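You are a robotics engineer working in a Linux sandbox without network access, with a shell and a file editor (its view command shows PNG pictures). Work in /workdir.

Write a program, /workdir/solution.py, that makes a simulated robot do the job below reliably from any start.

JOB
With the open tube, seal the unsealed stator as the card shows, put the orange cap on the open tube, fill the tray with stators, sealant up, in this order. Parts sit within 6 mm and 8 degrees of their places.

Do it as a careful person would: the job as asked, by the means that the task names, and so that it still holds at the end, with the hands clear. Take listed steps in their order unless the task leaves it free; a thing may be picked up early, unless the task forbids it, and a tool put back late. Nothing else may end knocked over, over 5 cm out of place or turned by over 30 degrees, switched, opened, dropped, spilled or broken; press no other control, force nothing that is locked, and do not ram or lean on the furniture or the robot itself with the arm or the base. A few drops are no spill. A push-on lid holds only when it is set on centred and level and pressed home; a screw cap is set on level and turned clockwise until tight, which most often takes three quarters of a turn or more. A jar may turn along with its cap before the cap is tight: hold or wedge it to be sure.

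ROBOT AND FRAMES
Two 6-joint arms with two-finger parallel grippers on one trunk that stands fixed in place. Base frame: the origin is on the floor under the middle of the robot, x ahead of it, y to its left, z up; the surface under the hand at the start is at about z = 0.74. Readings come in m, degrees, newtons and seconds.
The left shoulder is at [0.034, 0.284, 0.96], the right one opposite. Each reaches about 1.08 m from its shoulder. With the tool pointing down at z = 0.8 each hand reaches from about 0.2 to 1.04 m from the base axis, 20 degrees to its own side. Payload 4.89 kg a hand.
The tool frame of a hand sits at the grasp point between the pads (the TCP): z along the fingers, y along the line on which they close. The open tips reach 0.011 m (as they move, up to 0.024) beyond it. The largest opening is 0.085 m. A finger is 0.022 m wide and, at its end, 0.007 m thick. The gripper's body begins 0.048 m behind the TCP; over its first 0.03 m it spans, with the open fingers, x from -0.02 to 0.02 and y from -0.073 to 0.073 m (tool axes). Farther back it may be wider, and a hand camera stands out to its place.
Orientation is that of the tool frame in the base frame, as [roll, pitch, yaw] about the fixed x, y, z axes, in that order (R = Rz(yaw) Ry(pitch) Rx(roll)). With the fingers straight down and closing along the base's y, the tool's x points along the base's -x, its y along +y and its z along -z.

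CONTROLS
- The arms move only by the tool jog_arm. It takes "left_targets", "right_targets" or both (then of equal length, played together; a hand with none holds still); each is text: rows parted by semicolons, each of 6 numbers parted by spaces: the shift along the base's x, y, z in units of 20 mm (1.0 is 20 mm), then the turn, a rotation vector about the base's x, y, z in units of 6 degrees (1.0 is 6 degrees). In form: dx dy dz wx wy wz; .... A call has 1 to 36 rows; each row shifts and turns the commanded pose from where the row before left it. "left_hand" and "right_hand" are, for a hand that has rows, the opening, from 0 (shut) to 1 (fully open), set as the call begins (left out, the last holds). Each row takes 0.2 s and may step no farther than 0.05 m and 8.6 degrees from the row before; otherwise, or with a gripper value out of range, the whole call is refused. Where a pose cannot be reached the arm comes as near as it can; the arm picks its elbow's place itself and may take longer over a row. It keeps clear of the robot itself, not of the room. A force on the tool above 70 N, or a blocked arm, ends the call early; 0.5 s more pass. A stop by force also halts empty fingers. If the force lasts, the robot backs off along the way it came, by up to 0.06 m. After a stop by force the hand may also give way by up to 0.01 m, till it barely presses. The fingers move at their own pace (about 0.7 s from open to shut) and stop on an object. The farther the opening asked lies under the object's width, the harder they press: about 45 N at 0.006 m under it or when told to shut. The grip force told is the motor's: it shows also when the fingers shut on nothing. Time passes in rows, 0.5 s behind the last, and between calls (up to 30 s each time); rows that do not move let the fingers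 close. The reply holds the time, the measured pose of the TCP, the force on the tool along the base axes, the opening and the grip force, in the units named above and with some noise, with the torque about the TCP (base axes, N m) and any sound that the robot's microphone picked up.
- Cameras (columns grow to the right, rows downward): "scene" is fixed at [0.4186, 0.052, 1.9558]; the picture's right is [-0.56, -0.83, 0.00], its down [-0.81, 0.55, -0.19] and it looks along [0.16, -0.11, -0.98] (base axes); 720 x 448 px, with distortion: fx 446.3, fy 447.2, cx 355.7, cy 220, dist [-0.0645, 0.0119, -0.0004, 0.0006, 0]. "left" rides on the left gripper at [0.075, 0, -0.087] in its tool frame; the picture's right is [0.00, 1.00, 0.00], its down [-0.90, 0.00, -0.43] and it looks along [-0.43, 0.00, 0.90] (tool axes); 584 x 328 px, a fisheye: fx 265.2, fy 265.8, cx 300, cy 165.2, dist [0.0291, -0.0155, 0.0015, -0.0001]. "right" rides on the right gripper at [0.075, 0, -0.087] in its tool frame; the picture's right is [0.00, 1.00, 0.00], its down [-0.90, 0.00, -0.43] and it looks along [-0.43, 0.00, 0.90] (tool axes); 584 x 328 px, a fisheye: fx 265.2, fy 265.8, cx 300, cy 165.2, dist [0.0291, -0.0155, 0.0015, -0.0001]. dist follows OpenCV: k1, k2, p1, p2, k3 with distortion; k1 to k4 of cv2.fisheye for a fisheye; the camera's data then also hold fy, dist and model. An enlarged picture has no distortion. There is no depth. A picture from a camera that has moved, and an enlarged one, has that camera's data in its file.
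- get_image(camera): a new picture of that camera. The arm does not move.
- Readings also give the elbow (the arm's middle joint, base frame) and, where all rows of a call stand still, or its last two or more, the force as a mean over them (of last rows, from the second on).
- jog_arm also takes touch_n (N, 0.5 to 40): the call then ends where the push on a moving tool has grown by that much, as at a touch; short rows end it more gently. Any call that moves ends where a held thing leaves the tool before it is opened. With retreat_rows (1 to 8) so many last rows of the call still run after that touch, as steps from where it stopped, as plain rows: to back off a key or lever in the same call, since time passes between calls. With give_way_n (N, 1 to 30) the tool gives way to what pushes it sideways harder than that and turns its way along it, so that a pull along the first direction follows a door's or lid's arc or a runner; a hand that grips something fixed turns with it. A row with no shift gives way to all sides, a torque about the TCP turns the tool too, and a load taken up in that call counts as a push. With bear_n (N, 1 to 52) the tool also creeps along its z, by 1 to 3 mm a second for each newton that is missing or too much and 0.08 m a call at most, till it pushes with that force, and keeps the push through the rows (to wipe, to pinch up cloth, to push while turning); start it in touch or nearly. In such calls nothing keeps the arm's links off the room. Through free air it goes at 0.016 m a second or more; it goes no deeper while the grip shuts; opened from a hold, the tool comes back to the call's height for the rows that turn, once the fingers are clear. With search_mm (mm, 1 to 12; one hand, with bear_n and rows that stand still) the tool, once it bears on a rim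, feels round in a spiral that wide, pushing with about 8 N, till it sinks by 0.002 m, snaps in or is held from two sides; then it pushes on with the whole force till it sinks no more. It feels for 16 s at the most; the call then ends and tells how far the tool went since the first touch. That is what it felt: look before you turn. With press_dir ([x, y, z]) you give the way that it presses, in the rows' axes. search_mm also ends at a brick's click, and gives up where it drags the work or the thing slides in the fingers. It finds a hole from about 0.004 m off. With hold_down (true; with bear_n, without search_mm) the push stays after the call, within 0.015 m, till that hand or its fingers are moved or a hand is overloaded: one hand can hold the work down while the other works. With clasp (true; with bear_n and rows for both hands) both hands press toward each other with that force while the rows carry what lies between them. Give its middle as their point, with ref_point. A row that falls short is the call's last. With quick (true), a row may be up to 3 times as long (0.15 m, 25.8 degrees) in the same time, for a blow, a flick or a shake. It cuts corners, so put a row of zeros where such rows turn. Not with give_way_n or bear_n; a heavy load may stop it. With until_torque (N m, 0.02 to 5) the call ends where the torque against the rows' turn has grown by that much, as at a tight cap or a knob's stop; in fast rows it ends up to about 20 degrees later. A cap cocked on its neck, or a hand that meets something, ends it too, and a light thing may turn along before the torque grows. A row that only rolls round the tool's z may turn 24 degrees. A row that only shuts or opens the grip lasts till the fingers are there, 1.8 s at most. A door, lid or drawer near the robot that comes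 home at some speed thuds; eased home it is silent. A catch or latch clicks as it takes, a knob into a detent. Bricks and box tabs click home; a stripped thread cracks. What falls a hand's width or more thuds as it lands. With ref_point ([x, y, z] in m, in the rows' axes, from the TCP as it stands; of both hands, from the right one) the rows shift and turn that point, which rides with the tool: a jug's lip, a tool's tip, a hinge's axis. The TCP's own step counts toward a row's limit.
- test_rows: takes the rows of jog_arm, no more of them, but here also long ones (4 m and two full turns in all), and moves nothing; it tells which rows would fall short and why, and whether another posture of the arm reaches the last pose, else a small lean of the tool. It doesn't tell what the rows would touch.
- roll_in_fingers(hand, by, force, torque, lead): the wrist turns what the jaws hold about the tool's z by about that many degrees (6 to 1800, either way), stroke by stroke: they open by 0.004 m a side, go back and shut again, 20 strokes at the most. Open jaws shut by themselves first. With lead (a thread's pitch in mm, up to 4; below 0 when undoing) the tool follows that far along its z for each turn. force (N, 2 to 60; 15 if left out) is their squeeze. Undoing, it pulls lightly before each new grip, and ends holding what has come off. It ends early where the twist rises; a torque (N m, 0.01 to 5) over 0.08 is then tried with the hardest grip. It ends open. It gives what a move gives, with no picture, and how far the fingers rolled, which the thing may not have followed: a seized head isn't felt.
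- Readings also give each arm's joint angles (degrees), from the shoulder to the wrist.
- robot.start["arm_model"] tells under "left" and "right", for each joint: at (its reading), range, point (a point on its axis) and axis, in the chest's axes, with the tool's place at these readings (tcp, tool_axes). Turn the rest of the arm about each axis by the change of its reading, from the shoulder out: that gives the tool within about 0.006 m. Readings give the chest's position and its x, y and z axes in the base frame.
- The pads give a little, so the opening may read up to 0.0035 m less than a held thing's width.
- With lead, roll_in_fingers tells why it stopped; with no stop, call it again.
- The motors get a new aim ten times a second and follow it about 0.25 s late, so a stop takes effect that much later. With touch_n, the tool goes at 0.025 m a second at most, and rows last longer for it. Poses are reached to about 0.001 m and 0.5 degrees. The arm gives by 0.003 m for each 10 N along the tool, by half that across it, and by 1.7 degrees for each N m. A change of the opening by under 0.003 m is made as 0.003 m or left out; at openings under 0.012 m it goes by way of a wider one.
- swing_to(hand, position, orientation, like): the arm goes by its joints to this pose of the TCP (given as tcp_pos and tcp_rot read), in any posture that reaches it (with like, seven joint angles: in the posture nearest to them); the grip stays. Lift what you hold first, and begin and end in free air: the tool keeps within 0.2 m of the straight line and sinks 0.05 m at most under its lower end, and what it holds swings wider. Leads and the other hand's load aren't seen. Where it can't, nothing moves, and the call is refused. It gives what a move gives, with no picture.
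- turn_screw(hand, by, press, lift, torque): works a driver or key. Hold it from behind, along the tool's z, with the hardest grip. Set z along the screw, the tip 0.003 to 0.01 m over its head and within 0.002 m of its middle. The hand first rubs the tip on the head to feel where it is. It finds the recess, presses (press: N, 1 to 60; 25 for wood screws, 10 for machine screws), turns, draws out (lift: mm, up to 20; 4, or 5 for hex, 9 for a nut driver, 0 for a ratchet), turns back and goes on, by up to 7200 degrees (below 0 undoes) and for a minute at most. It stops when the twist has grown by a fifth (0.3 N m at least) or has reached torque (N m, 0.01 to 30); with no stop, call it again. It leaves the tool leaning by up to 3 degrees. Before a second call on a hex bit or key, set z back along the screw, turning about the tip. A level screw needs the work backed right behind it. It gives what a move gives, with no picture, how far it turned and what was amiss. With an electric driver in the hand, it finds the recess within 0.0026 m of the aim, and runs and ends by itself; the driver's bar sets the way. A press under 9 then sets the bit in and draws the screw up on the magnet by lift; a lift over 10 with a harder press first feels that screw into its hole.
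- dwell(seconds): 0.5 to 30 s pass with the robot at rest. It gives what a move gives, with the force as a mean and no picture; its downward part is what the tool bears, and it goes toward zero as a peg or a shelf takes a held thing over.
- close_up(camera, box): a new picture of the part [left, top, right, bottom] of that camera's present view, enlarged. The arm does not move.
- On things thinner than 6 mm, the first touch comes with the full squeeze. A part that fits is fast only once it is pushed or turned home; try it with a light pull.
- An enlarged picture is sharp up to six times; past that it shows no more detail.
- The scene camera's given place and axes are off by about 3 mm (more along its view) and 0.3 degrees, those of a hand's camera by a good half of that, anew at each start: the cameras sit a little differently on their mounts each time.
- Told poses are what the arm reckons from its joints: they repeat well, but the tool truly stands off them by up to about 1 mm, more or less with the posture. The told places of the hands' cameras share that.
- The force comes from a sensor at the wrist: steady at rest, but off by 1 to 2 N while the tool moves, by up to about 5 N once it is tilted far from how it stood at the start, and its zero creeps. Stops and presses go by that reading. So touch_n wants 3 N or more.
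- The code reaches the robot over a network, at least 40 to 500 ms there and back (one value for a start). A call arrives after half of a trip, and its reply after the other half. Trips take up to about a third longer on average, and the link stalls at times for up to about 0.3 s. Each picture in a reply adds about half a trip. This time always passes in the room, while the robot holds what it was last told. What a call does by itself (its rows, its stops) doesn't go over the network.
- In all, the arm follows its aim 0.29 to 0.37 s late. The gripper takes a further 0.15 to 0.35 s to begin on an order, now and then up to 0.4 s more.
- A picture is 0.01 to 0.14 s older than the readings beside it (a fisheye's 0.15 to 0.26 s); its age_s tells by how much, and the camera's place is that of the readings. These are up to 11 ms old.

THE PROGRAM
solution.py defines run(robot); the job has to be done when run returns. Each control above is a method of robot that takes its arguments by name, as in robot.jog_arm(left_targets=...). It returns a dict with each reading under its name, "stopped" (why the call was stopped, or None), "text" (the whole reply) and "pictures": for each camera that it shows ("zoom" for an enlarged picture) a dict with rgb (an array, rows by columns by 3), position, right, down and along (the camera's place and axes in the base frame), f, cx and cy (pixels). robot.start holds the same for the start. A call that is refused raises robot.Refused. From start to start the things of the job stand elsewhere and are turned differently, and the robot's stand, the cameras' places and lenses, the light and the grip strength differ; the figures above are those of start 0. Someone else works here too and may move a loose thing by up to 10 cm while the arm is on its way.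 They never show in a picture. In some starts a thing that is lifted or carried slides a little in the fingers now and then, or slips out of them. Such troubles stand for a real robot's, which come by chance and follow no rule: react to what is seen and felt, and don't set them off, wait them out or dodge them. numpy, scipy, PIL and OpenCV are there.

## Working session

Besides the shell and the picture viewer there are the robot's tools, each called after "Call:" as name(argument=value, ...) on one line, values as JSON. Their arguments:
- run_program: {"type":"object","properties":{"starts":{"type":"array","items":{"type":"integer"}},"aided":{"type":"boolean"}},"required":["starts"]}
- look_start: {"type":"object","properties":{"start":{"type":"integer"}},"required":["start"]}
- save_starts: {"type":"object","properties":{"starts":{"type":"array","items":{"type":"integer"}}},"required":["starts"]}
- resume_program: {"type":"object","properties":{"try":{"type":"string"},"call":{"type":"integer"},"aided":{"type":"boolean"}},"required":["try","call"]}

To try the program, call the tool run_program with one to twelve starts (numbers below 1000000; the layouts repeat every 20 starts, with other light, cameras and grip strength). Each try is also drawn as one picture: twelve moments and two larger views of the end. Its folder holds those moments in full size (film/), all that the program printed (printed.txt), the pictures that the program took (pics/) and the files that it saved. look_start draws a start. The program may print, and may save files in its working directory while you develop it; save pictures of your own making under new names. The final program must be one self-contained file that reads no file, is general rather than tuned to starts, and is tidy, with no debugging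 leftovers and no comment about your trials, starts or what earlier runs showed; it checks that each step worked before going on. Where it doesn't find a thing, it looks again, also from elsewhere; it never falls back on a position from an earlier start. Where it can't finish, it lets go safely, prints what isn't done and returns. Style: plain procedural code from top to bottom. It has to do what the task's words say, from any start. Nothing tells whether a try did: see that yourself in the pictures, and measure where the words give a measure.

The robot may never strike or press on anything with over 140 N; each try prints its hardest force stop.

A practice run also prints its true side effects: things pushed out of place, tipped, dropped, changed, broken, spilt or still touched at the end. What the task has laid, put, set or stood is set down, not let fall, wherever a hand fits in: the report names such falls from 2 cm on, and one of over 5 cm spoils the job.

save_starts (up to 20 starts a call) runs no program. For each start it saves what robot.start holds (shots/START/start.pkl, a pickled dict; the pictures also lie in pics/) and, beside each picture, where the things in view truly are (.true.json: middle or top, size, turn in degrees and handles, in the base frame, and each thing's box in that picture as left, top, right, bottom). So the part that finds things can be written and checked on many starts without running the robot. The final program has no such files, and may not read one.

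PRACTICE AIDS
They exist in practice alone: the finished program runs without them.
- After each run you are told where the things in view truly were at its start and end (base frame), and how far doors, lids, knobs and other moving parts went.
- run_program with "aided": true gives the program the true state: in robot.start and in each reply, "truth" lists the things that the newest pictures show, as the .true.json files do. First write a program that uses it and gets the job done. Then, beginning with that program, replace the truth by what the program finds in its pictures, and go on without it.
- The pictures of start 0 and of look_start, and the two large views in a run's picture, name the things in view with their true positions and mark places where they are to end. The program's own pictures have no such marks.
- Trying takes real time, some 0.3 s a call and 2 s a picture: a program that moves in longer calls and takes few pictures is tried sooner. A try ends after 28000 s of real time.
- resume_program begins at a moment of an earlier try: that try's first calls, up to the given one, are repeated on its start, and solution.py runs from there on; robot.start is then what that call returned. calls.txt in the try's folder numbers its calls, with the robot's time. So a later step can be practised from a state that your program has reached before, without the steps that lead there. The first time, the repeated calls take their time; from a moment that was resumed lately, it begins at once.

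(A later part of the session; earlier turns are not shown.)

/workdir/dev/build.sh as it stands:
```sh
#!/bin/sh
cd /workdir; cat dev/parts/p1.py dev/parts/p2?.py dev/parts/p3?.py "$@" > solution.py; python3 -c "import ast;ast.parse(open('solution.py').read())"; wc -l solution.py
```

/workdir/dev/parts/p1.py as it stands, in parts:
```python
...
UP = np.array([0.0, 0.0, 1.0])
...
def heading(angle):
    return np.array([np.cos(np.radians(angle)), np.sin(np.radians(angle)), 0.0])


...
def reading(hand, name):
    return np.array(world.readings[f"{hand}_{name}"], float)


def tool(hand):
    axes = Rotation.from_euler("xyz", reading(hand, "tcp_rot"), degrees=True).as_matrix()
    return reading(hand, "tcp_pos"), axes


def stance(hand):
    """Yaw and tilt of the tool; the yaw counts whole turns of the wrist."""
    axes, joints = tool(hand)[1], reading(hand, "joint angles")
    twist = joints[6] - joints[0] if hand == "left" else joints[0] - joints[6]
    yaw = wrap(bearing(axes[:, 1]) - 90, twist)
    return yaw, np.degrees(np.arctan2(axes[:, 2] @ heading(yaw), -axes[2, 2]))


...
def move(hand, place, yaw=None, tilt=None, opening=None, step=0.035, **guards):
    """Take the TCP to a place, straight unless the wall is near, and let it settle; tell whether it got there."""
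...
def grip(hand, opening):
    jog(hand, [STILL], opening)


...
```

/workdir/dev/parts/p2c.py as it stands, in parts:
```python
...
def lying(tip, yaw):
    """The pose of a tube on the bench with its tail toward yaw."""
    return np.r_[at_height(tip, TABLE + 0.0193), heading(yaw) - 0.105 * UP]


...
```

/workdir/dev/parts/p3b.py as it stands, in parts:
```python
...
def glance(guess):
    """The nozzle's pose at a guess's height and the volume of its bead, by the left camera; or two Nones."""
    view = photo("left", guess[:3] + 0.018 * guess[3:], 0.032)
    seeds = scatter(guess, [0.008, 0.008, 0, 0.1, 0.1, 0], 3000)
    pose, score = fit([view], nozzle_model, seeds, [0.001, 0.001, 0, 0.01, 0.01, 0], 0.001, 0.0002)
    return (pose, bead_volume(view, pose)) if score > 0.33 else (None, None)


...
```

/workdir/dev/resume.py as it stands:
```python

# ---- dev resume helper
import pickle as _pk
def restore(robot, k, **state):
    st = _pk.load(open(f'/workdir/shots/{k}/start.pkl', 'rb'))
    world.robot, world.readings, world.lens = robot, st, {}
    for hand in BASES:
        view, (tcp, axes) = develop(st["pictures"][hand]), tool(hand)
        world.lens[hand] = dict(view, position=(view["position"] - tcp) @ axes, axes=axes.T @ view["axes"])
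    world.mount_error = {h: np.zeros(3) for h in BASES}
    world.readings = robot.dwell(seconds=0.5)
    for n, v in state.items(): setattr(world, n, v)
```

View /tmp/m.png

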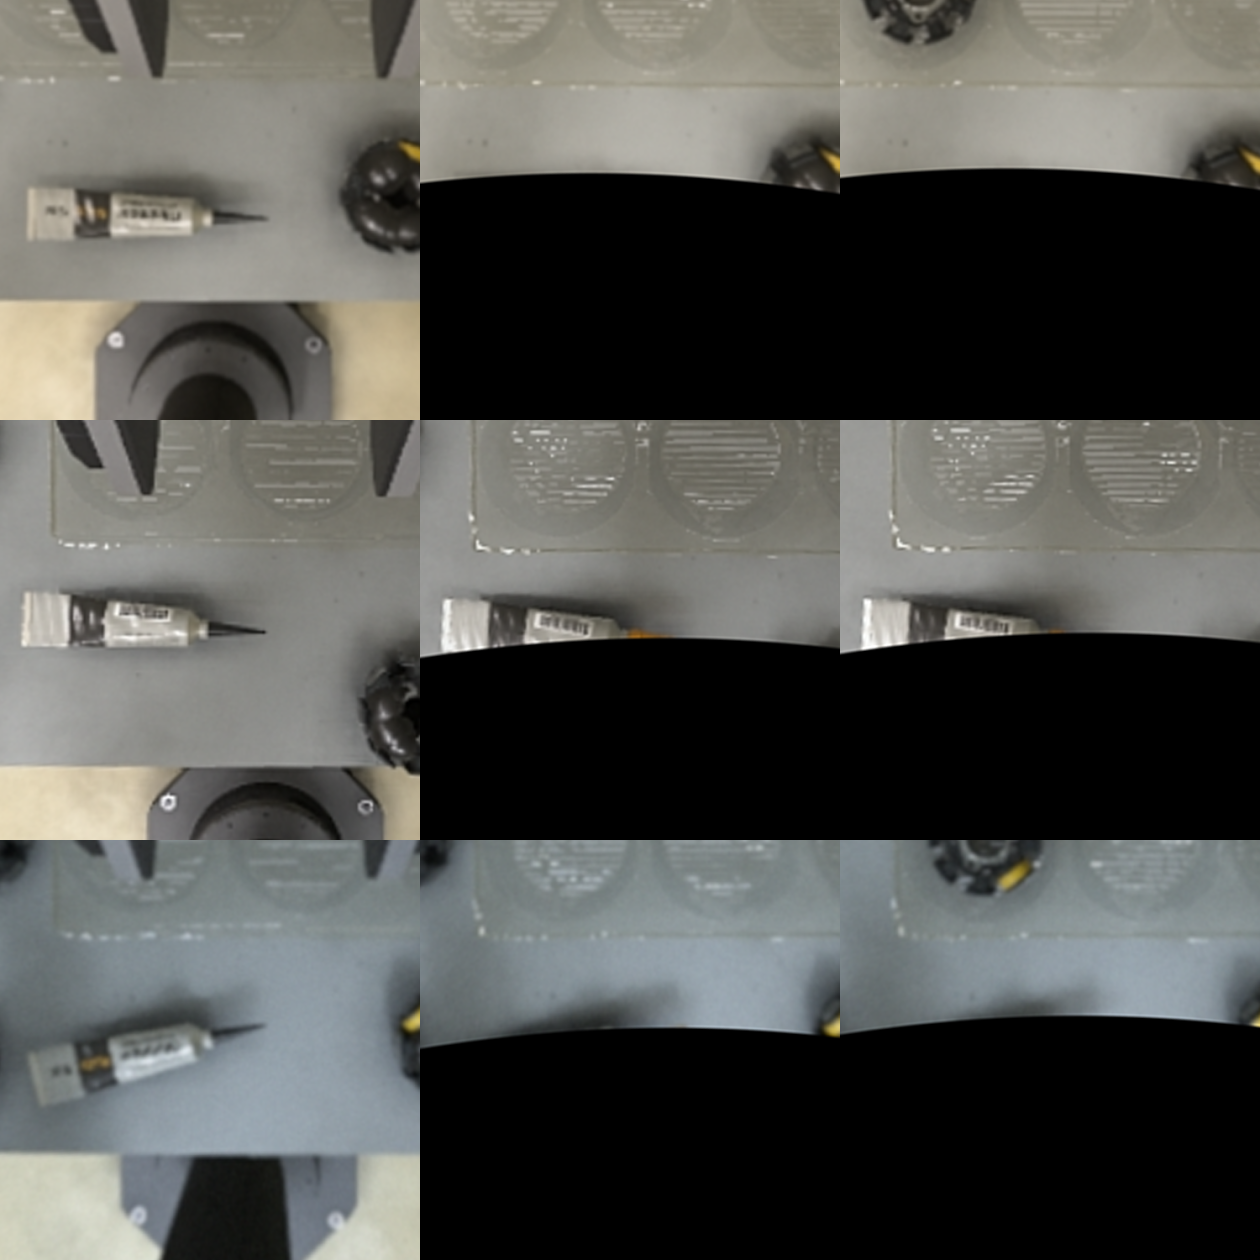

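```bash
cd /workdir; grep -n -m1 -B8 "grip l 0.0264" runs/041_start0/log.txt | cut -c1-150; tail -1 runs/041_start0/log.txt; grep -m1 spot_wall runs/041_start0/log.txt
cat > /tmp/x.py <<'E'

def run(robot):
    restore(robot, 0, wall=-0.74)
    p0, ax = tool("left"); yaw, tilt = stance("left")
    def series(tag, asks, pre=0.036):
        out=[]
        for a in asks:
            grip("left", a/1000); f1=reading("left","gripper_force"); w=reading("left","width"); F=reading("left","wrist_force")
            out.append('%.1f/%.1f/%.1f'%(a,w*1000,f1))
            grip("left", pre)
        print(tag, ' '.join(out), F.round(1))
    A=[26.9,26.9,27.1,27.1,27.3]
    series('base',A)
    series('pre32',A,0.032)
    series('pre45',A,0.045)
    for name,d in (('up3',0.003*UP),('back4',-0.004*ax[:,2]),('side1.5',0.0015*ax[:,1]),('front8',-0.008*heading(yaw)),('front14',-0.014*heading(yaw)),('base',0*UP)):
        move("left",p0+d,yaw,tilt); series(name,A[:4])
    print(glance(lying(np.array([0.426,-0.0985,0]),88))[1])
E
dev/build.sh dev/resume.py /tmp/x.py
```

```text
51-  63.4 #28     fit tube_model ([ 0.4251 -0.1002  0.7593  0.0388  0.9901 -0.1349],0.5354)
52-  68.2 #29     move l [ 0.428  -0.0259  0.9   ] [88. -0.] err [-0.2 -0.7 -0.3] F[-0.1  0.9  0.4] w0.0452 g0.0
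53-  68.2 #30     fit tube_model ([ 0.4265 -0.0988  0.7593  0.0265  0.9912 -0.1295],0.4909)
54-  68.2 #30    < find_tube [ 0.4265 -0.0988  0.7593  0.0265  0.9912 -0.1295]
55-  71.0 #31    move l [ 0.4289 -0.011   0.8054] [ 89. -40.] err [-0.1 -0.2  0.7] F[ 3.2 -2.5 -0.4] w0.0452 g0.0
56-  74.0 #32    move l [ 0.4289 -0.011   0.7654] [ 88. -40.] err [ 0.  0. -0.] F[ 2.8 -2.8 -1.3] w0.0452 g0.1
57-  74.0 #33    fit nozzle_model ([ 0.4264 -0.0985  0.7593  0.0375  0.9911 -0.1275],0.6632)
58-  74.0 #33    < bead_volume 2.855
59:  76.6 #34    grip l 0.0264 w0.0293 g12.3
1365.5 #803 mount {'left': array([-0.0008,  0.0014,  0.0025]), 'right': array([-0.0008, -0.0003,  0.001 ])}
   0.0 #0 < spot_wall (-0.743,0.127)
1112 solution.py
```

```bash
cd /workdir && wc -l dev/parts/* && cat dev/parts/p1.py
```

```text
  151 dev/parts/p1.py
  128 dev/parts/p2a.py
   67 dev/parts/p2b.py
  116 dev/parts/p2c.py
  140 dev/parts/p3a.py
  194 dev/parts/p3b.py
  137 dev/parts/p3c.py
  149 dev/parts/p3d.py
 1082 total
"""Seal the bare stator's eight joints, cap the tube, and fill the tray with twelve stators."""
from types import SimpleNamespace

import cv2
import numpy as np
from scipy.spatial.transform import Rotation

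UP = np.array([0.0, 0.0, 1.0])
STILL = "0 0 0 0 0 0"
OPEN = 0.085
BASES = {"left": np.array([0.06, 0.42]), "right": np.array([0.06, -0.42])}
MOUNT = np.array([0.075, 0.0, -0.087])  # a hand's camera in its tool frame
WRIST = 0.242  # from the TCP back to the middle of the wrist
TABLE = 0.74
TRAY = np.array([0.1865, 0.226, 0.027])  # half length, half width and height of its outline
POCKETS = np.array([[x, y, 0.001] for x in (-0.12, 0, 0.12) for y in (-0.165, -0.055, 0.055, 0.165)])
# The card's red spots: radius (mm), angle from the tape, and the height (mm) at which a bead takes.
JOINTS = [(22.0, 140.5, 22.2), (22.0, 183.3, 22.2), (22.0, 228.0, 22.2), (20.6, -33.9, 24.5),
          (20.6, 38.8, 24.5), (20.6, 60.8, 24.5), (22.6, 160.0, 22.6), (22.6, 204.8, 22.6)]
BEAD = 27  # cubic millimetres that cover a joint
FLOW = 7.5  # cubic millimetres that a short squeeze gives for each newton past the tube's firmness

world = SimpleNamespace()


# Geometry

def heading(angle):
    return np.array([np.cos(np.radians(angle)), np.sin(np.radians(angle)), 0.0])


def bearing(vector):
    return np.degrees(np.arctan2(vector[1], vector[0]))


def wrap(angle, around=0.0):
    return around + (angle - around + 180) % 360 - 180


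def apart(one, other):
    """Distance as seen from above."""
    return np.linalg.norm(np.asarray(one)[..., :2] - np.asarray(other)[..., :2], axis=-1)


def at_height(place, height):
    return np.r_[place[:2], height]


def attitude(yaw, tilt):
    """Tool axes: fingers down and leaning toward the bearing yaw by tilt, with the camera behind them."""
    return Rotation.from_euler("ZY", [yaw, 180 - tilt], degrees=True).as_matrix()


# Arms

def reading(hand, name):
    return np.array(world.readings[f"{hand}_{name}"], float)


def tool(hand):
    axes = Rotation.from_euler("xyz", reading(hand, "tcp_rot"), degrees=True).as_matrix()
    return reading(hand, "tcp_pos"), axes


def stance(hand):
    """Yaw and tilt of the tool; the yaw counts whole turns of the wrist."""
    axes, joints = tool(hand)[1], reading(hand, "joint angles")
    twist = joints[6] - joints[0] if hand == "left" else joints[0] - joints[6]
    yaw = wrap(bearing(axes[:, 1]) - 90, twist)
    return yaw, np.degrees(np.arctan2(axes[:, 2] @ heading(yaw), -axes[2, 2]))


def holds(hand):
    return reading(hand, "gripper_force") > 2.5 and reading(hand, "width") > 0.005


def jog(hand, rows, opening=None, **guards):
    """Play the rows; tell whether they ran to their end."""
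    if opening is not None:
        guards[f"{hand}_hand"] = float(np.clip(opening / OPEN, 0, 1))
    world.readings = world.robot.jog_arm(**{f"{hand}_targets": ";".join(rows)}, **guards)
    return not world.readings["stopped"]


def row(shift, turn=(0.0, 0.0, 0.0)):
    return " ".join(f"{value:.5f}" for value in np.r_[np.divide(shift, 0.02), np.degrees(turn) / 6])


def wall_margin(hand, place, yaw, tilt):
    """How much nearer to the wall on the right the forearm and the camera might come."""
    axes = attitude(yaw, tilt)
    wrist = place - WRIST * axes[:, 2]
    way = bearing(wrist[:2] - BASES[hand]) - np.degrees(np.arcsin(min(0.134 / apart(wrist, BASES[hand]), 1)))
    forearm = wrist + 0.19 * heading(way - 90) - 0.1 * heading(way)
    return min(forearm[1], (place + axes @ MOUNT)[1] - 0.02) - world.wall - 0.025


def move(hand, place, yaw=None, tilt=None, opening=None, step=0.035, **guards):
    """Take the TCP to a place, straight unless the wall is near, and let it settle; tell whether it got there."""
    start, axes = tool(hand)
    first = np.array(stance(hand))
    last = np.array([first[0] if yaw is None else yaw, first[1] if tilt is None else tilt])
    count = int(max(np.linalg.norm(place - start) / step, np.linalg.norm(last - first) / 7)) + 1
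    places, stances = np.linspace(start, place, count + 1), np.linspace(first, last, count + 1)
    margins = np.array([wall_margin(hand, point, *angles) for point, angles in zip(places, stances)])
    places[:, 1] += np.maximum(min(0, margins[0], margins[-1]) - margins, 0)
    rows = []
    for shift, angles in zip(np.diff(places, axis=0), stances[1:]):
        following = attitude(*angles)
        rows.append(row(shift, Rotation.from_matrix(following @ axes.T).as_rotvec()))
        axes = following
    rows += [STILL] * 2
    ran = all(jog(hand, rows[i:i + 36], opening, **guards) for i in range(0, len(rows), 36))
    return ran and np.linalg.norm(tool(hand)[0] - place) < 0.005


def lower(hand, place, force=4):
    """Go the last bit slowly, stopping at a touch."""
    return move(hand, place, step=0.005, touch_n=force)


def rise(hand, height):
    tcp = tool(hand)[0]
    return tcp[2] > height or move(hand, at_height(tcp, height))


def grip(hand, opening):
    jog(hand, [STILL], opening)


def pause(seconds):
    world.readings = world.robot.dwell(seconds=seconds)


def park(hand):
    rise(hand, TABLE + 0.13)
    move(hand, np.array([0.42, 0.5 if hand == "left" else world.wall + 0.27, TABLE + 0.34]), 0, 0, OPEN)


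# Pictures

def project(view, points):
    """Pixels at which a picture shows points of the base frame."""
    x, y, z = np.moveaxis((points - view["position"]) @ view["axes"], -1, 0)
    radius = np.hypot(x, y) + 1e-12
    if view.get("model") == "fisheye":
        angle = np.arctan2(radius, z)
        scale = angle * np.polyval([*view["dist"][::-1], 1], angle ** 2) / radius
    else:
        scale = 1 / np.maximum(z, 1e-6)
    return np.stack([view["f"] * x * scale + view["cx"], view.get("fy", view["f"]) * y * scale + view["cy"]], -1)
```

```bash
cd /workdir && cat dev/parts/p3b.py && cat /tmp/x.py
```

```text
# The tube

def nozzle():
    """The pose of the tube in the left hand: its tip, and the way to its tail."""
    tcp, axes = tool("left")
    return np.r_[tcp + axes @ world.held[:3], axes @ world.held[3:]]


def note_nozzle(pose):
    tcp, axes = tool("left")
    world.held = np.r_[(pose[:3] - tcp) @ axes, unit(pose[3:]) @ axes]


def point_nozzle(tip, yaw, elevation, **how):
    """Take the held tube's tip to a place, with its tail toward yaw and its nozzle raised by the elevation."""
    tilt = np.degrees(np.arctan2(-world.held[3], -world.held[5])) - 90 - elevation
    return move("left", tip - attitude(yaw, tilt) @ world.held[:3], yaw, tilt, **how) and holds("left")


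def watch(place):
    """Aim the right camera at a place from the side."""
    move("right", place + 0.233 * (UP - heading(120)) - attitude(120, 20) @ MOUNT, 120, 20)


def glance(guess):
    """The nozzle's pose at a guess's height and the volume of its bead, by the left camera; or two Nones."""
    view = photo("left", guess[:3] + 0.018 * guess[3:], 0.032)
    seeds = scatter(guess, [0.008, 0.008, 0, 0.1, 0.1, 0], 3000)
    pose, score = fit([view], nozzle_model, seeds, [0.001, 0.001, 0, 0.01, 0.01, 0], 0.001, 0.0002)
    return (pose, bead_volume(view, pose)) if score > 0.33 else (None, None)


def see_nozzle(shift=0.0):
    """Measure the held nozzle with both cameras, the right one's place mended by a shift; give its bead, or None."""
    guess = nozzle()
    views = [photo(hand, guess[:3] + 0.018 * guess[3:], 0.035) for hand in BASES]
    views[1]["position"] += shift
    seeds = scatter(guess, [0.008, 0.008, 0.008, 0.15, 0.15, 0.15], 10000)
    pose, score = fit(views, nozzle_model, seeds, [0.001, 0.001, 0.001, 0.02, 0.02, 0.02], 0.002, 0.0002, 600)
    if score < 0.33:
        return None
    note_nozzle(pose)
    return bead_volume(views[0], pose)


def find_tube():
    """The pose of the tube on the bench, from close above it."""
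    for view in outlooks("left", world.tube):
        pose, score = spot_tube(view, world.tube)
        if score < 0.4:
            continue
        middle = pose[:3] + 0.075 * pose[3:]
        move("left", at_height(middle, TABLE + 0.16), wrap(bearing(pose[3:]), -15), 0, 0.045)
        seeds = scatter(lying(pose, bearing(pose[3:])), [0.015, 0.015, 0, 0.15, 0.15, 0], 4000)
        pose, score = fit([photo("left", middle, 0.09)], tube_model, seeds, [0.002, 0.002, 0, 0.02, 0.02, 0],
                          0.002, 0.0005)
        if score > 0.42:
            return pose
    raise RuntimeError("the tube was not found")


def straddle_tube(tilt):
    """Bring the open left fingers around the lying tube's body at this tilt; give the volume of its bead."""
    for _ in range(8):
        close = np.linalg.norm(tool("left")[0] - world.tube[:3] - 0.08 * world.tube[3:]) < 0.03
        pose, volume = glance(world.tube) if close else (None, None)
        if pose is None:
            grip("left", 0.045)
            pose = find_tube()
        yaw = wrap(bearing(pose[3:]), -15)
        world.tube = lying(pose, yaw)
        body = at_height(pose[:3] + 0.0785 * heading(yaw), TABLE + 0.011)
        tcp = body - (0.0145 + max(0, tilt) / 1e4) * attitude(yaw, tilt)[:, 2] + max(0, -tilt) / 1.2e4 * UP
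        if volume is None:
            move("left", tcp + 0.04 * UP, yaw, tilt)
        elif np.linalg.norm(tool("left")[0] - tcp) < 0.0025 and np.abs(np.subtract(stance("left"), (yaw, tilt))).max() < 3:
            note_nozzle(world.tube)
            return volume
        move("left", tcp, yaw, tilt, step=0.005, touch_n=4)
    raise RuntimeError("the tube could not be reached")


def close_on_tube(wanted, least=0.0024):
    """Close on the tube with about the wanted force; give the force felt, and learn how far the tube gives.

    The jaws would dent it on their way to an opening just under its width, so they are always asked for less.
    """
    opening = world.girth - max(wanted * world.give, least)
    grip("left", opening)
    force = reading("left", "gripper_force")
    if 2.5 < force < 25:
        world.girth = reading("left", "width")
        world.give = 0.3 * world.give + 0.7 * (world.girth - opening) / force
    else:
        world.girth -= 0.0015
    return force


def lift_tube():
    """Lift the straddled tube in a grip too light to make it flow; tell whether it is held."""
    for attempt in range(6):
        if 4.5 < close_on_tube(7, 0.0024 - 0.0001 * attempt) < 9.3 + 0.3 * attempt:
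            return rise("left", tool("left")[0][2] + 0.03) and holds("left")
        grip("left", 0.036)
    return False


def lay_tube():
    """Lay the tube, if it is still held, where it was at first, and open the fingers."""
    tip, yaw = world.tube_home[:3], wrap(bearing(world.tube_home[3:]), -15)
    if holds("left") and point_nozzle(tip + 0.03 * UP, yaw, 6):
        point_nozzle(tip, yaw, 6, step=0.004, touch_n=3)
    world.tube = nozzle()
    grip("left", 0.045)


# Sealing

def draw_bead():
    """Squeeze the lying tube in pulses until a bead for one joint hangs at its tip."""
    volume = straddle_tube(-40)
    if world.tube_home is None:
        world.tube_home = world.tube
    for _ in range(12):
        if volume > BEAD:
            return
        force = close_on_tube(world.firmness + (1.3 * BEAD - volume) / FLOW)
        grip("left", 0.036)
        before, volume = volume, straddle_tube(-40)
        firmness = force - (volume - before) / FLOW
        if force < 25 and (volume - before > 4 or firmness > world.firmness):
            world.firmness = np.clip((world.firmness + firmness) / 2, 7, 15)
    raise RuntimeError("no sealant comes out")


def touch_joint(joint):
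    """Ease the tip down from over a joint and back; tell whether the pictures show a bead on the joint."""
    before = photo("left", joint, 0.016)
    for height in (0.009, 0.006, 0.0045, 0.0035, 0.0026, 0.0018, 0.0011, 0.0005, 0.0):
        jog("left", [row((joint + height * UP - nozzle()[:3]) * [0.5, 0.5, 0.85])])
    pause(2)
    point_nozzle(joint + 0.016 * UP, 30, -56)
    return change(before, photo("left", joint, 0.016), joint) > 0.0


def dab(stator, witnessed, joint):
    """Set the held tube's bead on a joint; tell whether it stayed there, or give None if the stator has moved."""
    track = world.tube_home[:3] + np.outer(np.arange(0, 0.17, 0.01), world.tube_home[3:])
    station = at_height(min(track, key=lambda place: abs(apart(place, stator) - 0.1)), TABLE + 0.04)
    volume = point_nozzle(station, 30, -56) and see_nozzle((stator - witnessed)[:3])
    if not (volume and volume > 0.7 * BEAD and point_nozzle(joint + 0.016 * UP, 30, -56)):
        return False
    found, score = fit_stator(photo("right", hub(stator), 0.045), witnessed, 0.01)
    if score < 0.3 or apart(found, witnessed) > 0.001 or abs(wrap(found[3] - witnessed[3])) > 3:
        point_nozzle(station, 30, -56)
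        return None
    covered = touch_joint(joint)
    left_over = glance(nozzle())[1] if point_nozzle(station, 30, -56) else None
    return covered and left_over is not None and volume - left_over > 0.65 * BEAD


def seal_joints(stator, bare):
    """Put a bead on each joint in the list and strike it off; stop early if the stator has moved."""
    watch(hub(stator))
    move("left", hub(stator) + 0.039 * heading(30) + 0.098 * UP, 30, 22)
    sightings = [fit_stator(photo(hand, hub(stator), 0.045), stator, 0.015) for hand in BASES]
    (stator, _), (witnessed, _) = sightings
    misses = 0
    while bare and misses < 4 and min(score for _, score in sightings) > 0.3:
        draw_bead()
        joint = placed(stator, polar(*bare[0]))[0] - 0.0005 * misses * UP
        sealed = lift_tube() and dab(stator, witnessed, joint)
        lay_tube()
        if sealed is None:
            return
        misses = 0 if sealed else misses + 1
        if sealed:
            bare.pop(0)


def seal_stator():
    world.stator = find_unsealed()
    world.tube, world.tube_home = lying(world.stator[:3] + [0, 0.1, 0], 90), None
    world.girth, world.give, world.firmness = 0.0293, 0.0002, 10.3
    bare = list(JOINTS)
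    for _ in range(5):
        seal_joints(world.stator, bare)
        park("left")
        if not bare:
            return
        world.stator = find_stator(world.stator, lambda view, found: True)
    raise RuntimeError(f"{len(bare)} joints are still bare")

def run(robot):
    restore(robot, 0, wall=-0.74)
    p0, ax = tool("left"); yaw, tilt = stance("left")
    def series(tag, asks, pre=0.036):
        out=[]
        for a in asks:
            grip("left", a/1000); f1=reading("left","gripper_force"); w=reading("left","width"); F=reading("left","wrist_force")
            out.append('%.1f/%.1f/%.1f'%(a,w*1000,f1))
            grip("left", pre)
        print(tag, ' '.join(out), F.round(1))
    A=[26.9,26.9,27.1,27.1,27.3]
    series('base',A)
    series('pre32',A,0.032)
    series('pre45',A,0.045)
    for name,d in (('up3',0.003*UP),('back4',-0.004*ax[:,2]),('side1.5',0.0015*ax[:,1]),('front8',-0.008*heading(yaw)),('front14',-0.014*heading(yaw)),('base',0*UP)):
        move("left",p0+d,yaw,tilt); series(name,A[:4])
    print(glance(lying(np.array([0.426,-0.0985,0]),88))[1])
```

```bash
cd /workdir && cat dev/parts/p3a.py dev/parts/p3c.py dev/parts/p3d.py
```

```text
# Getting to know the place

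def get_bearings(robot):
    """Note how the cameras sit on the hands, and find the wall, the tray and the row of things before it."""
    world.robot, world.readings = robot, robot.start
    world.lens, world.mount_error, world.seated = {}, {}, set()
    for hand in BASES:
        view, (tcp, axes) = develop(robot.start["pictures"][hand]), tool(hand)
        world.lens[hand] = dict(view, position=(view["position"] - tcp) @ axes, axes=axes.T @ view["axes"])
        world.mount_error[hand] = np.zeros(3)
    world.wall, clearness = spot_wall(develop(robot.start["pictures"]["right"]))
    for tilt in (-10, -25):
        if clearness < 0.05:
            move("right", tool("right")[0] + 0.04 * UP, 0, tilt)
            world.wall, clearness = spot_wall(photo("right"))
    if clearness < 0.05:
        raise RuntimeError("the end of the bench was not found")
    world.tray = np.r_[(tool("left")[0] + tool("right")[0]) / 2 + [0.1, 0, 0], 0, 0, 0]
    park("left")
    see_tray("right")


def see_tray(hand):
    """Find where the tray stands now; give the wide view."""
    side = 1 if hand == "left" else -1
    for shift in ((-0.08, 0.1), (-0.08, 0.1), (0, 0), (-0.16, 0.04), (0.06, 0.16), (-0.1, -0.1)):
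        guess = world.tray
        view = look_down(hand, guess[:2] + np.multiply(shift, [1, side]), -12)
        pose, score = fit_tray(view, guess)
        if score > 0.27:
            world.tray = pose
            if apart(pose, guess) < 0.06:
                return view
    raise RuntimeError("the tray was not found")


def on_tray(place, margin):
    return np.all(np.abs((place - world.tray[:3]) @ frame(world.tray))[:2] < TRAY[:2] + margin)


def strain(hand, place, yaw, tilt):
    """How ill a stance suits a place: by the arm's reach and twist, the wall, and the card behind the tray."""
    wrist = place - WRIST * attitude(yaw, tilt)[:, 2]
    twist = abs(yaw - bearing(wrist[:2] - BASES[hand]))
    excess = [apart(wrist, BASES[hand]) - 0.88, -3 * wall_margin(hand, place, yaw, tilt),
              wrist[0] - world.tray[0] - 0.16, (twist - 135) / 500, (tilt - 20) / 200]
    return 1000 * np.maximum(excess, 0).sum() + abs(tilt) + tilt / 10 + twist / 30


def pocket_stance(hand, pocket, tilt):
    """Strain, yaw and lowest TCP height for a pocket; fingers go deeper where they lie toward other pockets."""
    options = []
    for turn in (-90, 0, 90):
        roomy = abs(POCKETS[pocket, 0 if turn else 1]) < 0.1
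        yaw, height = world.tray[3] + turn, TABLE + (0.0365 if roomy else 0.0435) + 0.00017 * abs(tilt)
        options.append((strain(hand, placed(world.tray, POCKETS)[pocket], yaw, tilt) + 5 * (not roomy), yaw, height))
    return min(options)


def plan_grasp(hand, pose, others=(), pocket=None):
    """Yaw and tilt for taking a stator, and the tilt at which the hand will then hold it level."""
    normal = frame(pose)[:, 2] if lean(pose) > 8 else UP
    yaws = (bearing(normal), bearing(-normal)) if lean(pose) > 8 else range(-135, 136, 15)
    skews = {skew: abs(skew) if pocket is None else pocket_stance(hand, pocket, skew)[0] for skew in range(-33, 25, 3)}
    options = []
    for yaw in yaws:
        square = np.degrees(np.arctan2(-normal @ heading(yaw), normal[2]))
        bother = abs(yaw - stance(hand)[0]) / 20
        for finger in hub(pose) + np.outer([-0.047, 0.047], heading(yaw + 90)):
            bother += sum(2000 * max(0, 0.058 - apart(finger, other)) for other in others)
            bother += 10 * sum(on_tray(finger, margin) for margin in (0.005, 0.012, 0.02))
        options += [(strain(hand, hub(pose), yaw, square + skew) + cost + bother, yaw, square + skew, skew)
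                    for skew, cost in skews.items()]
    return min(options)[1:]


def inspect(hand, place, others=(), pocket=None):
    """Hover over a stator and look closely; give its pose and the picture, or None for a pose."""
    pose = np.r_[at_height(place, TABLE), 0, 0, 0]
    for _ in range(3):
        yaw, tilt, _ = plan_grasp(hand, pose, others, pocket)
        move(hand, hub(pose) - 0.11 * attitude(yaw, tilt)[:, 2], yaw, tilt, OPEN)
        view, guess = photo(hand, hub(pose), 0.075), pose
        pose, score = sight_stator(view, guess, 0.03)
        if score > 0.42 and apart(hub(pose), hub(guess)) < 0.02 and apart(pose[4:], guess[4:]) < 10:
            return pose, view
        if score < 0.23:
            break
    return None, view


def find_stator(guess, wanted):
    """With the right hand, the pose of the stator nearest to a guess whose close picture is as wanted."""
    tried = []
    for view in outlooks("right", guess):
        places = [place for place, score in spot_stators(view) if score > 0.45 and apart(place, guess) < 0.25]
        for place in sorted(places, key=lambda place: apart(place, guess)):
            if all(apart(place, other) > 0.02 for other in tried):
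                pose, close = inspect("right", place)
                if pose is not None and wanted(close, pose):
                    return pose
                if pose is not None:
                    tried.append(pose)
    raise RuntimeError("the unsealed stator was not found")


def calibrate(hand, pose):
    """Correct a camera's place on its hand by three looks at a stator on the bench; tell whether they agree."""
    equations, targets = [], []
    for yaw in (-90, 0, 90):
        move(hand, hub(pose) + 0.11 * UP, yaw, 0)
        view = photo(hand, hub(pose), 0.05)
        found, score = free_fit(view, fit_stator(view, pose, 0.01)[0])
        if score < 0.5:
            return False
        equations.append(np.hstack([tool(hand)[1], -np.eye(3)[:, :2]]))
        targets.append((TABLE + 0.021) * UP - hub(found))
    equations, targets = np.vstack(equations), np.concatenate(targets)
    solution = np.linalg.lstsq(equations, targets, rcond=None)[0]
    if np.abs(equations @ solution - targets).max() > 0.002:
        return False
    world.mount_error[hand] += solution[:3]
    pose[:2] = solution[3:]
    return True


def find_unsealed():
    """Find the stator with bare joints, and calibrate both cameras on it."""
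    pose, waiting = world.tray - [0.28, 0, 0, 0, 0, 0], ["right", "left"]
    for _ in range(4):
        pose = find_stator(pose, lambda view, found: bare_joints(view, found) >= 3)
        if "right" in waiting and calibrate("right", pose):
            waiting.remove("right")
        park("right")
        if "right" not in waiting and calibrate("left", pose):
            return pose
        park("left")
    raise RuntimeError("the cameras could not be calibrated")


# Capping

def find_cap():
    """The middle of the cap on the bench, and the way from there to its mouth."""
    for view in outlooks("right", world.cap):
        for points in spot_caps(view, world.cap, 0.4)[:2]:
            place = points.mean(0)
            for _ in range(3):
                move("right", at_height(place, TABLE + 0.22) - attitude(0, -15) @ MOUNT, 0, -15, 0.04)
                found = spot_caps(photo("right", place, 0.06), place, 0.05)
                if not found:
                    break
                before, place = place, found[0].mean(0)
                if apart(before, place) < 0.015:
                    spans, ways = np.linalg.eigh(np.cov(found[0].T))
                    runs = (found[0] - place) @ ways[:, 2]
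                    if spans[2] < 4 * spans[1]:
                        return place, -UP
                    return place, -np.sign(np.mean(runs ** 3)) * ways[:, 2]
    raise RuntimeError("the cap was not found")


def take_cap():
    """Take the cap with the right hand; give the yaw and tilt that hold its mouth down, and the mouth's place."""
    for _ in range(5):
        world.cap, mouthward = find_cap()
        if mouthward[2] < -0.5:
            yaw, tilt, upright = 90, 0, 0
            tcp, mouth = at_height(world.cap, TABLE + 0.035), at_height(world.cap, TABLE)
        else:
            yaw, tilt, upright = bearing(-mouthward), -35, 55
            mouth = at_height(world.cap + 0.0175 * mouthward, TABLE + 0.007)
            tcp = at_height(mouth - 0.026 * mouthward, TABLE + 0.012) - 0.017 * attitude(yaw, tilt)[:, 2]
        if move("right", tcp + 0.035 * UP, yaw, tilt) and lower("right", tcp):
            grip("right", 0.006)
            tcp, axes = tool("right")
            if holds("right") and reading("right", "width") < 0.016 and rise("right", tcp[2] + 0.045):
                return 90, upright, (mouth - tcp) @ axes
        grip("right", 0.04)
    raise RuntimeError("the cap could not be taken")


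def fit_cap(views, mouth):
    seeds = scatter(np.r_[mouth, UP], [0.006, 0.006, 0.008, 0.2, 0.2, 0], 8000)
    return fit(views, cap_model, seeds, [0.001, 0.001, 0.001, 0.02, 0.02, 0], 0.002, 0.0003)


def cap_depth():
    """How far down the upright nozzle the cap's mouth lies, or None if the cap is not on it."""
    pose = nozzle()
    view = photo("left", pose[:3] + 0.025 * pose[3:], 0.04)
    depths = np.arange(0.01, 0.05, 0.0001)
    scores = likeness([view], cap_model, np.array([np.r_[pose[:3] + depth * pose[3:], -pose[3:]] for depth in depths]),
                      0.0005)
    return depths[np.argmax(scores)] if scores.max() > 0.25 else None


def stand_tube():
    """Take the tube and stand it on its tail; tell whether it stands."""
    straddle_tube(10)
    top = at_height(world.tube_home[:3] + 0.085 * world.tube_home[3:], TABLE + 0.17)
    if lift_tube() and rise("left", TABLE + 0.09) and point_nozzle(top + 0.02 * UP, 60, 90):
        point_nozzle(top - 0.006 * UP, 60, 90, step=0.003, touch_n=3)
        watch(top - 0.02 * UP)
        return holds("left") and see_nozzle() is not None
    return False


def carry_cap(route, offset, yaw, tilt):
    """Take the held cap's mouth, at this offset from the TCP, through these places; tell whether it got there."""
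    return all(move("right", place - offset, yaw, tilt) and holds("right") for place in route)


def slip_cap_on():
    """Measure the held cap beside the upright nozzle and slide it on; if it won't go, put it back."""
    yaw, tilt, mouth = take_cap()
    offset, tip = attitude(yaw, tilt) @ mouth, nozzle()[:3]
    approach = [at_height(tip - [0, 0.1, 0], TABLE + 0.05), tip - [0, 0.1, 0.025], tip - [0, 0.03, 0.025]]
    crossing = [approach[-1], tip + [0, -0.03, 0.012], tip + 0.012 * UP]
    beside = carry_cap(approach, offset, yaw, tilt)
    for _ in range(3):
        if not (beside and holds("left")):
            break
        tcp = tool("right")[0]
        pose, score = fit_cap([photo(hand, tcp + offset + 0.015 * UP, 0.03) for hand in BASES], tcp + offset)
        if score < 0.25:
            break
        offset = pose[:3] - tcp
        if carry_cap(crossing[1:], offset, yaw, tilt):
            lower("right", tip + 0.034 * nozzle()[3:] - offset, 3)
            if (tool("right")[0] + offset)[2] < tip[2] - 0.02:
                grip("right", 0.035)
                rise("right", tip[2] + 0.05)
                return
        beside = carry_cap(crossing[::-1], offset, yaw, tilt)
    if holds("right") and carry_cap([*approach[1::-1], at_height(world.cap, TABLE + 0.03)], offset, yaw, tilt):
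        lower("right", at_height(world.cap, TABLE - 0.003) - offset)
    grip("right", 0.035)


def press_cap():
    """Press on the cap with shut fingertips while the bench backs the tube; tell whether it clicked."""
    contact = nozzle()[:3] + 0.028 * UP
    move("right", contact + 0.022 * UP, 90, 0)
    grip("right", 0)
    lower("right", contact - 0.006 * UP)
    for _ in range(14):
        clicked = "snap" in world.readings["text"]
        if clicked or reading("right", "wrist_force")[2] > 48:
            break
        jog("right", [row(-0.001 * UP)] * 2)
    rise("right", contact[2] + 0.04)
    return clicked


def put_tube_back():
    park("right")
    if holds("left"):
        rise("left", tool("left")[0][2] + 0.02)
        lay_tube()


def cap_tube():
    world.cap, standing = world.stator[:3] - [0, 0.13, 0], False
    for _ in range(10):
        if not (standing and holds("left")):
            put_tube_back()
            standing = stand_tube()
        elif cap_depth() is None:
            slip_cap_on()
        elif press_cap():
            put_tube_back()
            park("left")
            return
    raise RuntimeError("the cap did not click home")


# Filling the tray

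def pocket_of(pose):
    """The pocket in which a stator is seated, or None."""
    gaps = apart(placed(world.tray, POCKETS), pose)
    return int(np.argmin(gaps)) if gaps.min() < 0.01 and pose[2] < TABLE + 0.005 and lean(pose) < 5 else None


def check_pocket(hand, pocket):
    """Look at a pocket from where the hand is, and note whether a stator is seated in it."""
    target = placed(world.tray, POCKETS)[pocket]
    pose, score = sight_stator(photo(hand, target + 0.02 * UP, 0.06), target, 0.01)
    world.seated.discard(pocket)
    if score > 0.42 and pocket_of(pose) == pocket:
        world.seated.add(pocket)


def next_pocket(hand):
    """The free pocket that this hand reaches best as against the other."""
    other = "left" if hand == "right" else "right"
    pockets = placed(world.tray, POCKETS)
    costs = apart(pockets, BASES[hand]) ** 8 - apart(pockets, BASES[other]) ** 8
    return min(set(range(len(POCKETS))) - world.seated, key=lambda pocket: costs[pocket])


def next_stator(hand, duds):
    """A stator for this hand that is not yet seated, strays on the tray first; and the places of those around it."""
    side = 1 if hand == "left" else -1
    for shift in (None, (-0.15, 0.35), (0.1, 0.35), (-0.2, 0)):
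        view = see_tray(hand) if shift is None else look_down(hand, world.tray[:2] + np.multiply(shift, [1, side]))
        filled = placed(world.tray, POCKETS)[list(world.seated)]
        found = [(place, score) for place, score in spot_stators(view) if np.all(apart(filled, place) > 0.025)]
        sure = [place for place, score in found if score > 0.48]
        strays = [place for place, _ in found if on_tray(place, -0.01)]
        loose = [place for place in sure if side * (place[1] - world.tray[1] - 0.1) > 0]
        loose.sort(key=lambda place: apart(place, world.tray))
        for place in strays + loose:
            if apart(place, BASES[hand]) < 1 and all(apart(place, dud) > 0.02 for dud in duds):
                return place, [other for other in sure if apart(other, place) > 0.05]
    return None, []


def take_stator(hand, pose, yaw, tilt):
    """Grip a stator by its rim and lift it clear of the tray; tell whether it is held."""
    along = attitude(yaw, tilt)[:, 2]
    tcp = hub(pose) - 0.009 * along
    if move(hand, tcp - 0.028 * along, yaw, tilt):
        lower(hand, tcp, 5)
        if np.linalg.norm(tool(hand)[0] - tcp) < 0.008:
            grip(hand, 0.072)
            if holds(hand) and reading(hand, "width") > 0.076:
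                return rise(hand, max(TABLE + 0.077, tcp[2] + 0.025 + lean(pose) / 1500)) and holds(hand)
    return False


def seat_stator(hand, pose, pocket, tilt):
    """Carry the held stator, whose pose is given in the tool frame, to a pocket and set it down there."""
    centre, across = pose
    for _ in range(4):
        _, yaw, lowest = pocket_stance(hand, pocket, tilt)
        axes, target = attitude(yaw, tilt), placed(world.tray, POCKETS)[pocket]
        if not move(hand, at_height(target - axes @ centre, max(tool(hand)[0][2], TABLE + 0.077)), yaw, tilt):
            return
        tcp, axes = tool(hand)
        guess = np.r_[tcp + axes @ centre - 0.021 * UP, bearing(axes @ across), 0, 0]
        view = photo(hand, hub(guess), 0.06)
        found, score = fit([view], stator_model, scatter(guess, [0.008, 0.008, 0.005, 15, 15, 15], 5000),
                           [0.001, 0.001, 0.002, 3, 3, 3], 0.002, 0.0003, 600)
        found = found if score > 0.42 else guess
        centre = (hub(found) - tcp) @ axes
        if lean(found) > 8:
            tilt += np.degrees(np.arcsin(frame(found)[:, 2] @ heading(yaw)))
            continue
        shift = target - found[:3]
        move(hand, at_height(tcp + shift, tcp[2] + shift[2] + 0.04))
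        lower(hand, at_height(tcp + shift, max(lowest, tcp[2] + shift[2] + 0.002)))
        if not holds(hand):
            return
        if (tool(hand)[0] + axes @ centre)[2] - 0.021 < target[2] + 0.017:
            grip(hand, 0.083)
            rise(hand, TABLE + 0.13)
            check_pocket(hand, pocket)
            return
        see_tray(hand)
    raise RuntimeError("a stator would not go into its pocket")


def fill_with(hand):
    """Seat every stator that this hand can find."""
    duds = []
    for _ in range(20):
        place, others = next_stator(hand, duds) if len(world.seated) < len(POCKETS) else (None, [])
        if place is None:
            break
        pocket = next_pocket(hand)
        pose, _ = inspect(hand, place, others, pocket)
        if pose is None:
            duds.append(place)
        elif pocket_of(pose) is not None:
            world.seated.add(pocket_of(pose))
        else:
            yaw, tilt, level = plan_grasp(hand, pose, others, pocket)
            if take_stator(hand, pose, yaw, tilt):
                axes = attitude(yaw, tilt)
                seat_stator(hand, (0.009 * UP, frame(pose)[:, 0] @ axes), pocket, level)
            if pocket not in world.seated:
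                near = apart(placed(world.tray, POCKETS), tool(hand)[0]) < 0.1
                world.seated -= set(np.flatnonzero(near))
                grip(hand, OPEN)
    park(hand)


def fill_tray():
    for _ in range(3):
        for hand in BASES:
            fill_with(hand)
        for hand, side in zip(BASES, (1, -1)):
            see_tray(hand)
            for pocket in np.flatnonzero(side * POCKETS[:, 1] > 0):
                check_pocket(hand, pocket)
            park(hand)
        if len(world.seated) == len(POCKETS):
            return
    raise RuntimeError(f"only {len(world.seated)} stators are seated")


# The job

def let_go():
    """Set down whatever a hand still holds, and take both hands away."""
    for hand in ("right", "left"):
        if holds(hand):
            lower(hand, at_height(tool(hand)[0], TABLE + 0.025), 3)
            grip(hand, OPEN)
        park(hand)


def run(robot):
    steps = [("sealing the stator", seal_stator), ("capping the tube", cap_tube), ("filling the tray", fill_tray)]
    try:
        get_bearings(robot)
        while steps:
            steps[0][1]()
            steps.pop(0)
    except (RuntimeError, robot.Refused) as trouble:
        print(f"Not done: {', '.join(name for name, _ in steps)} ({trouble}).")
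        let_go()
```

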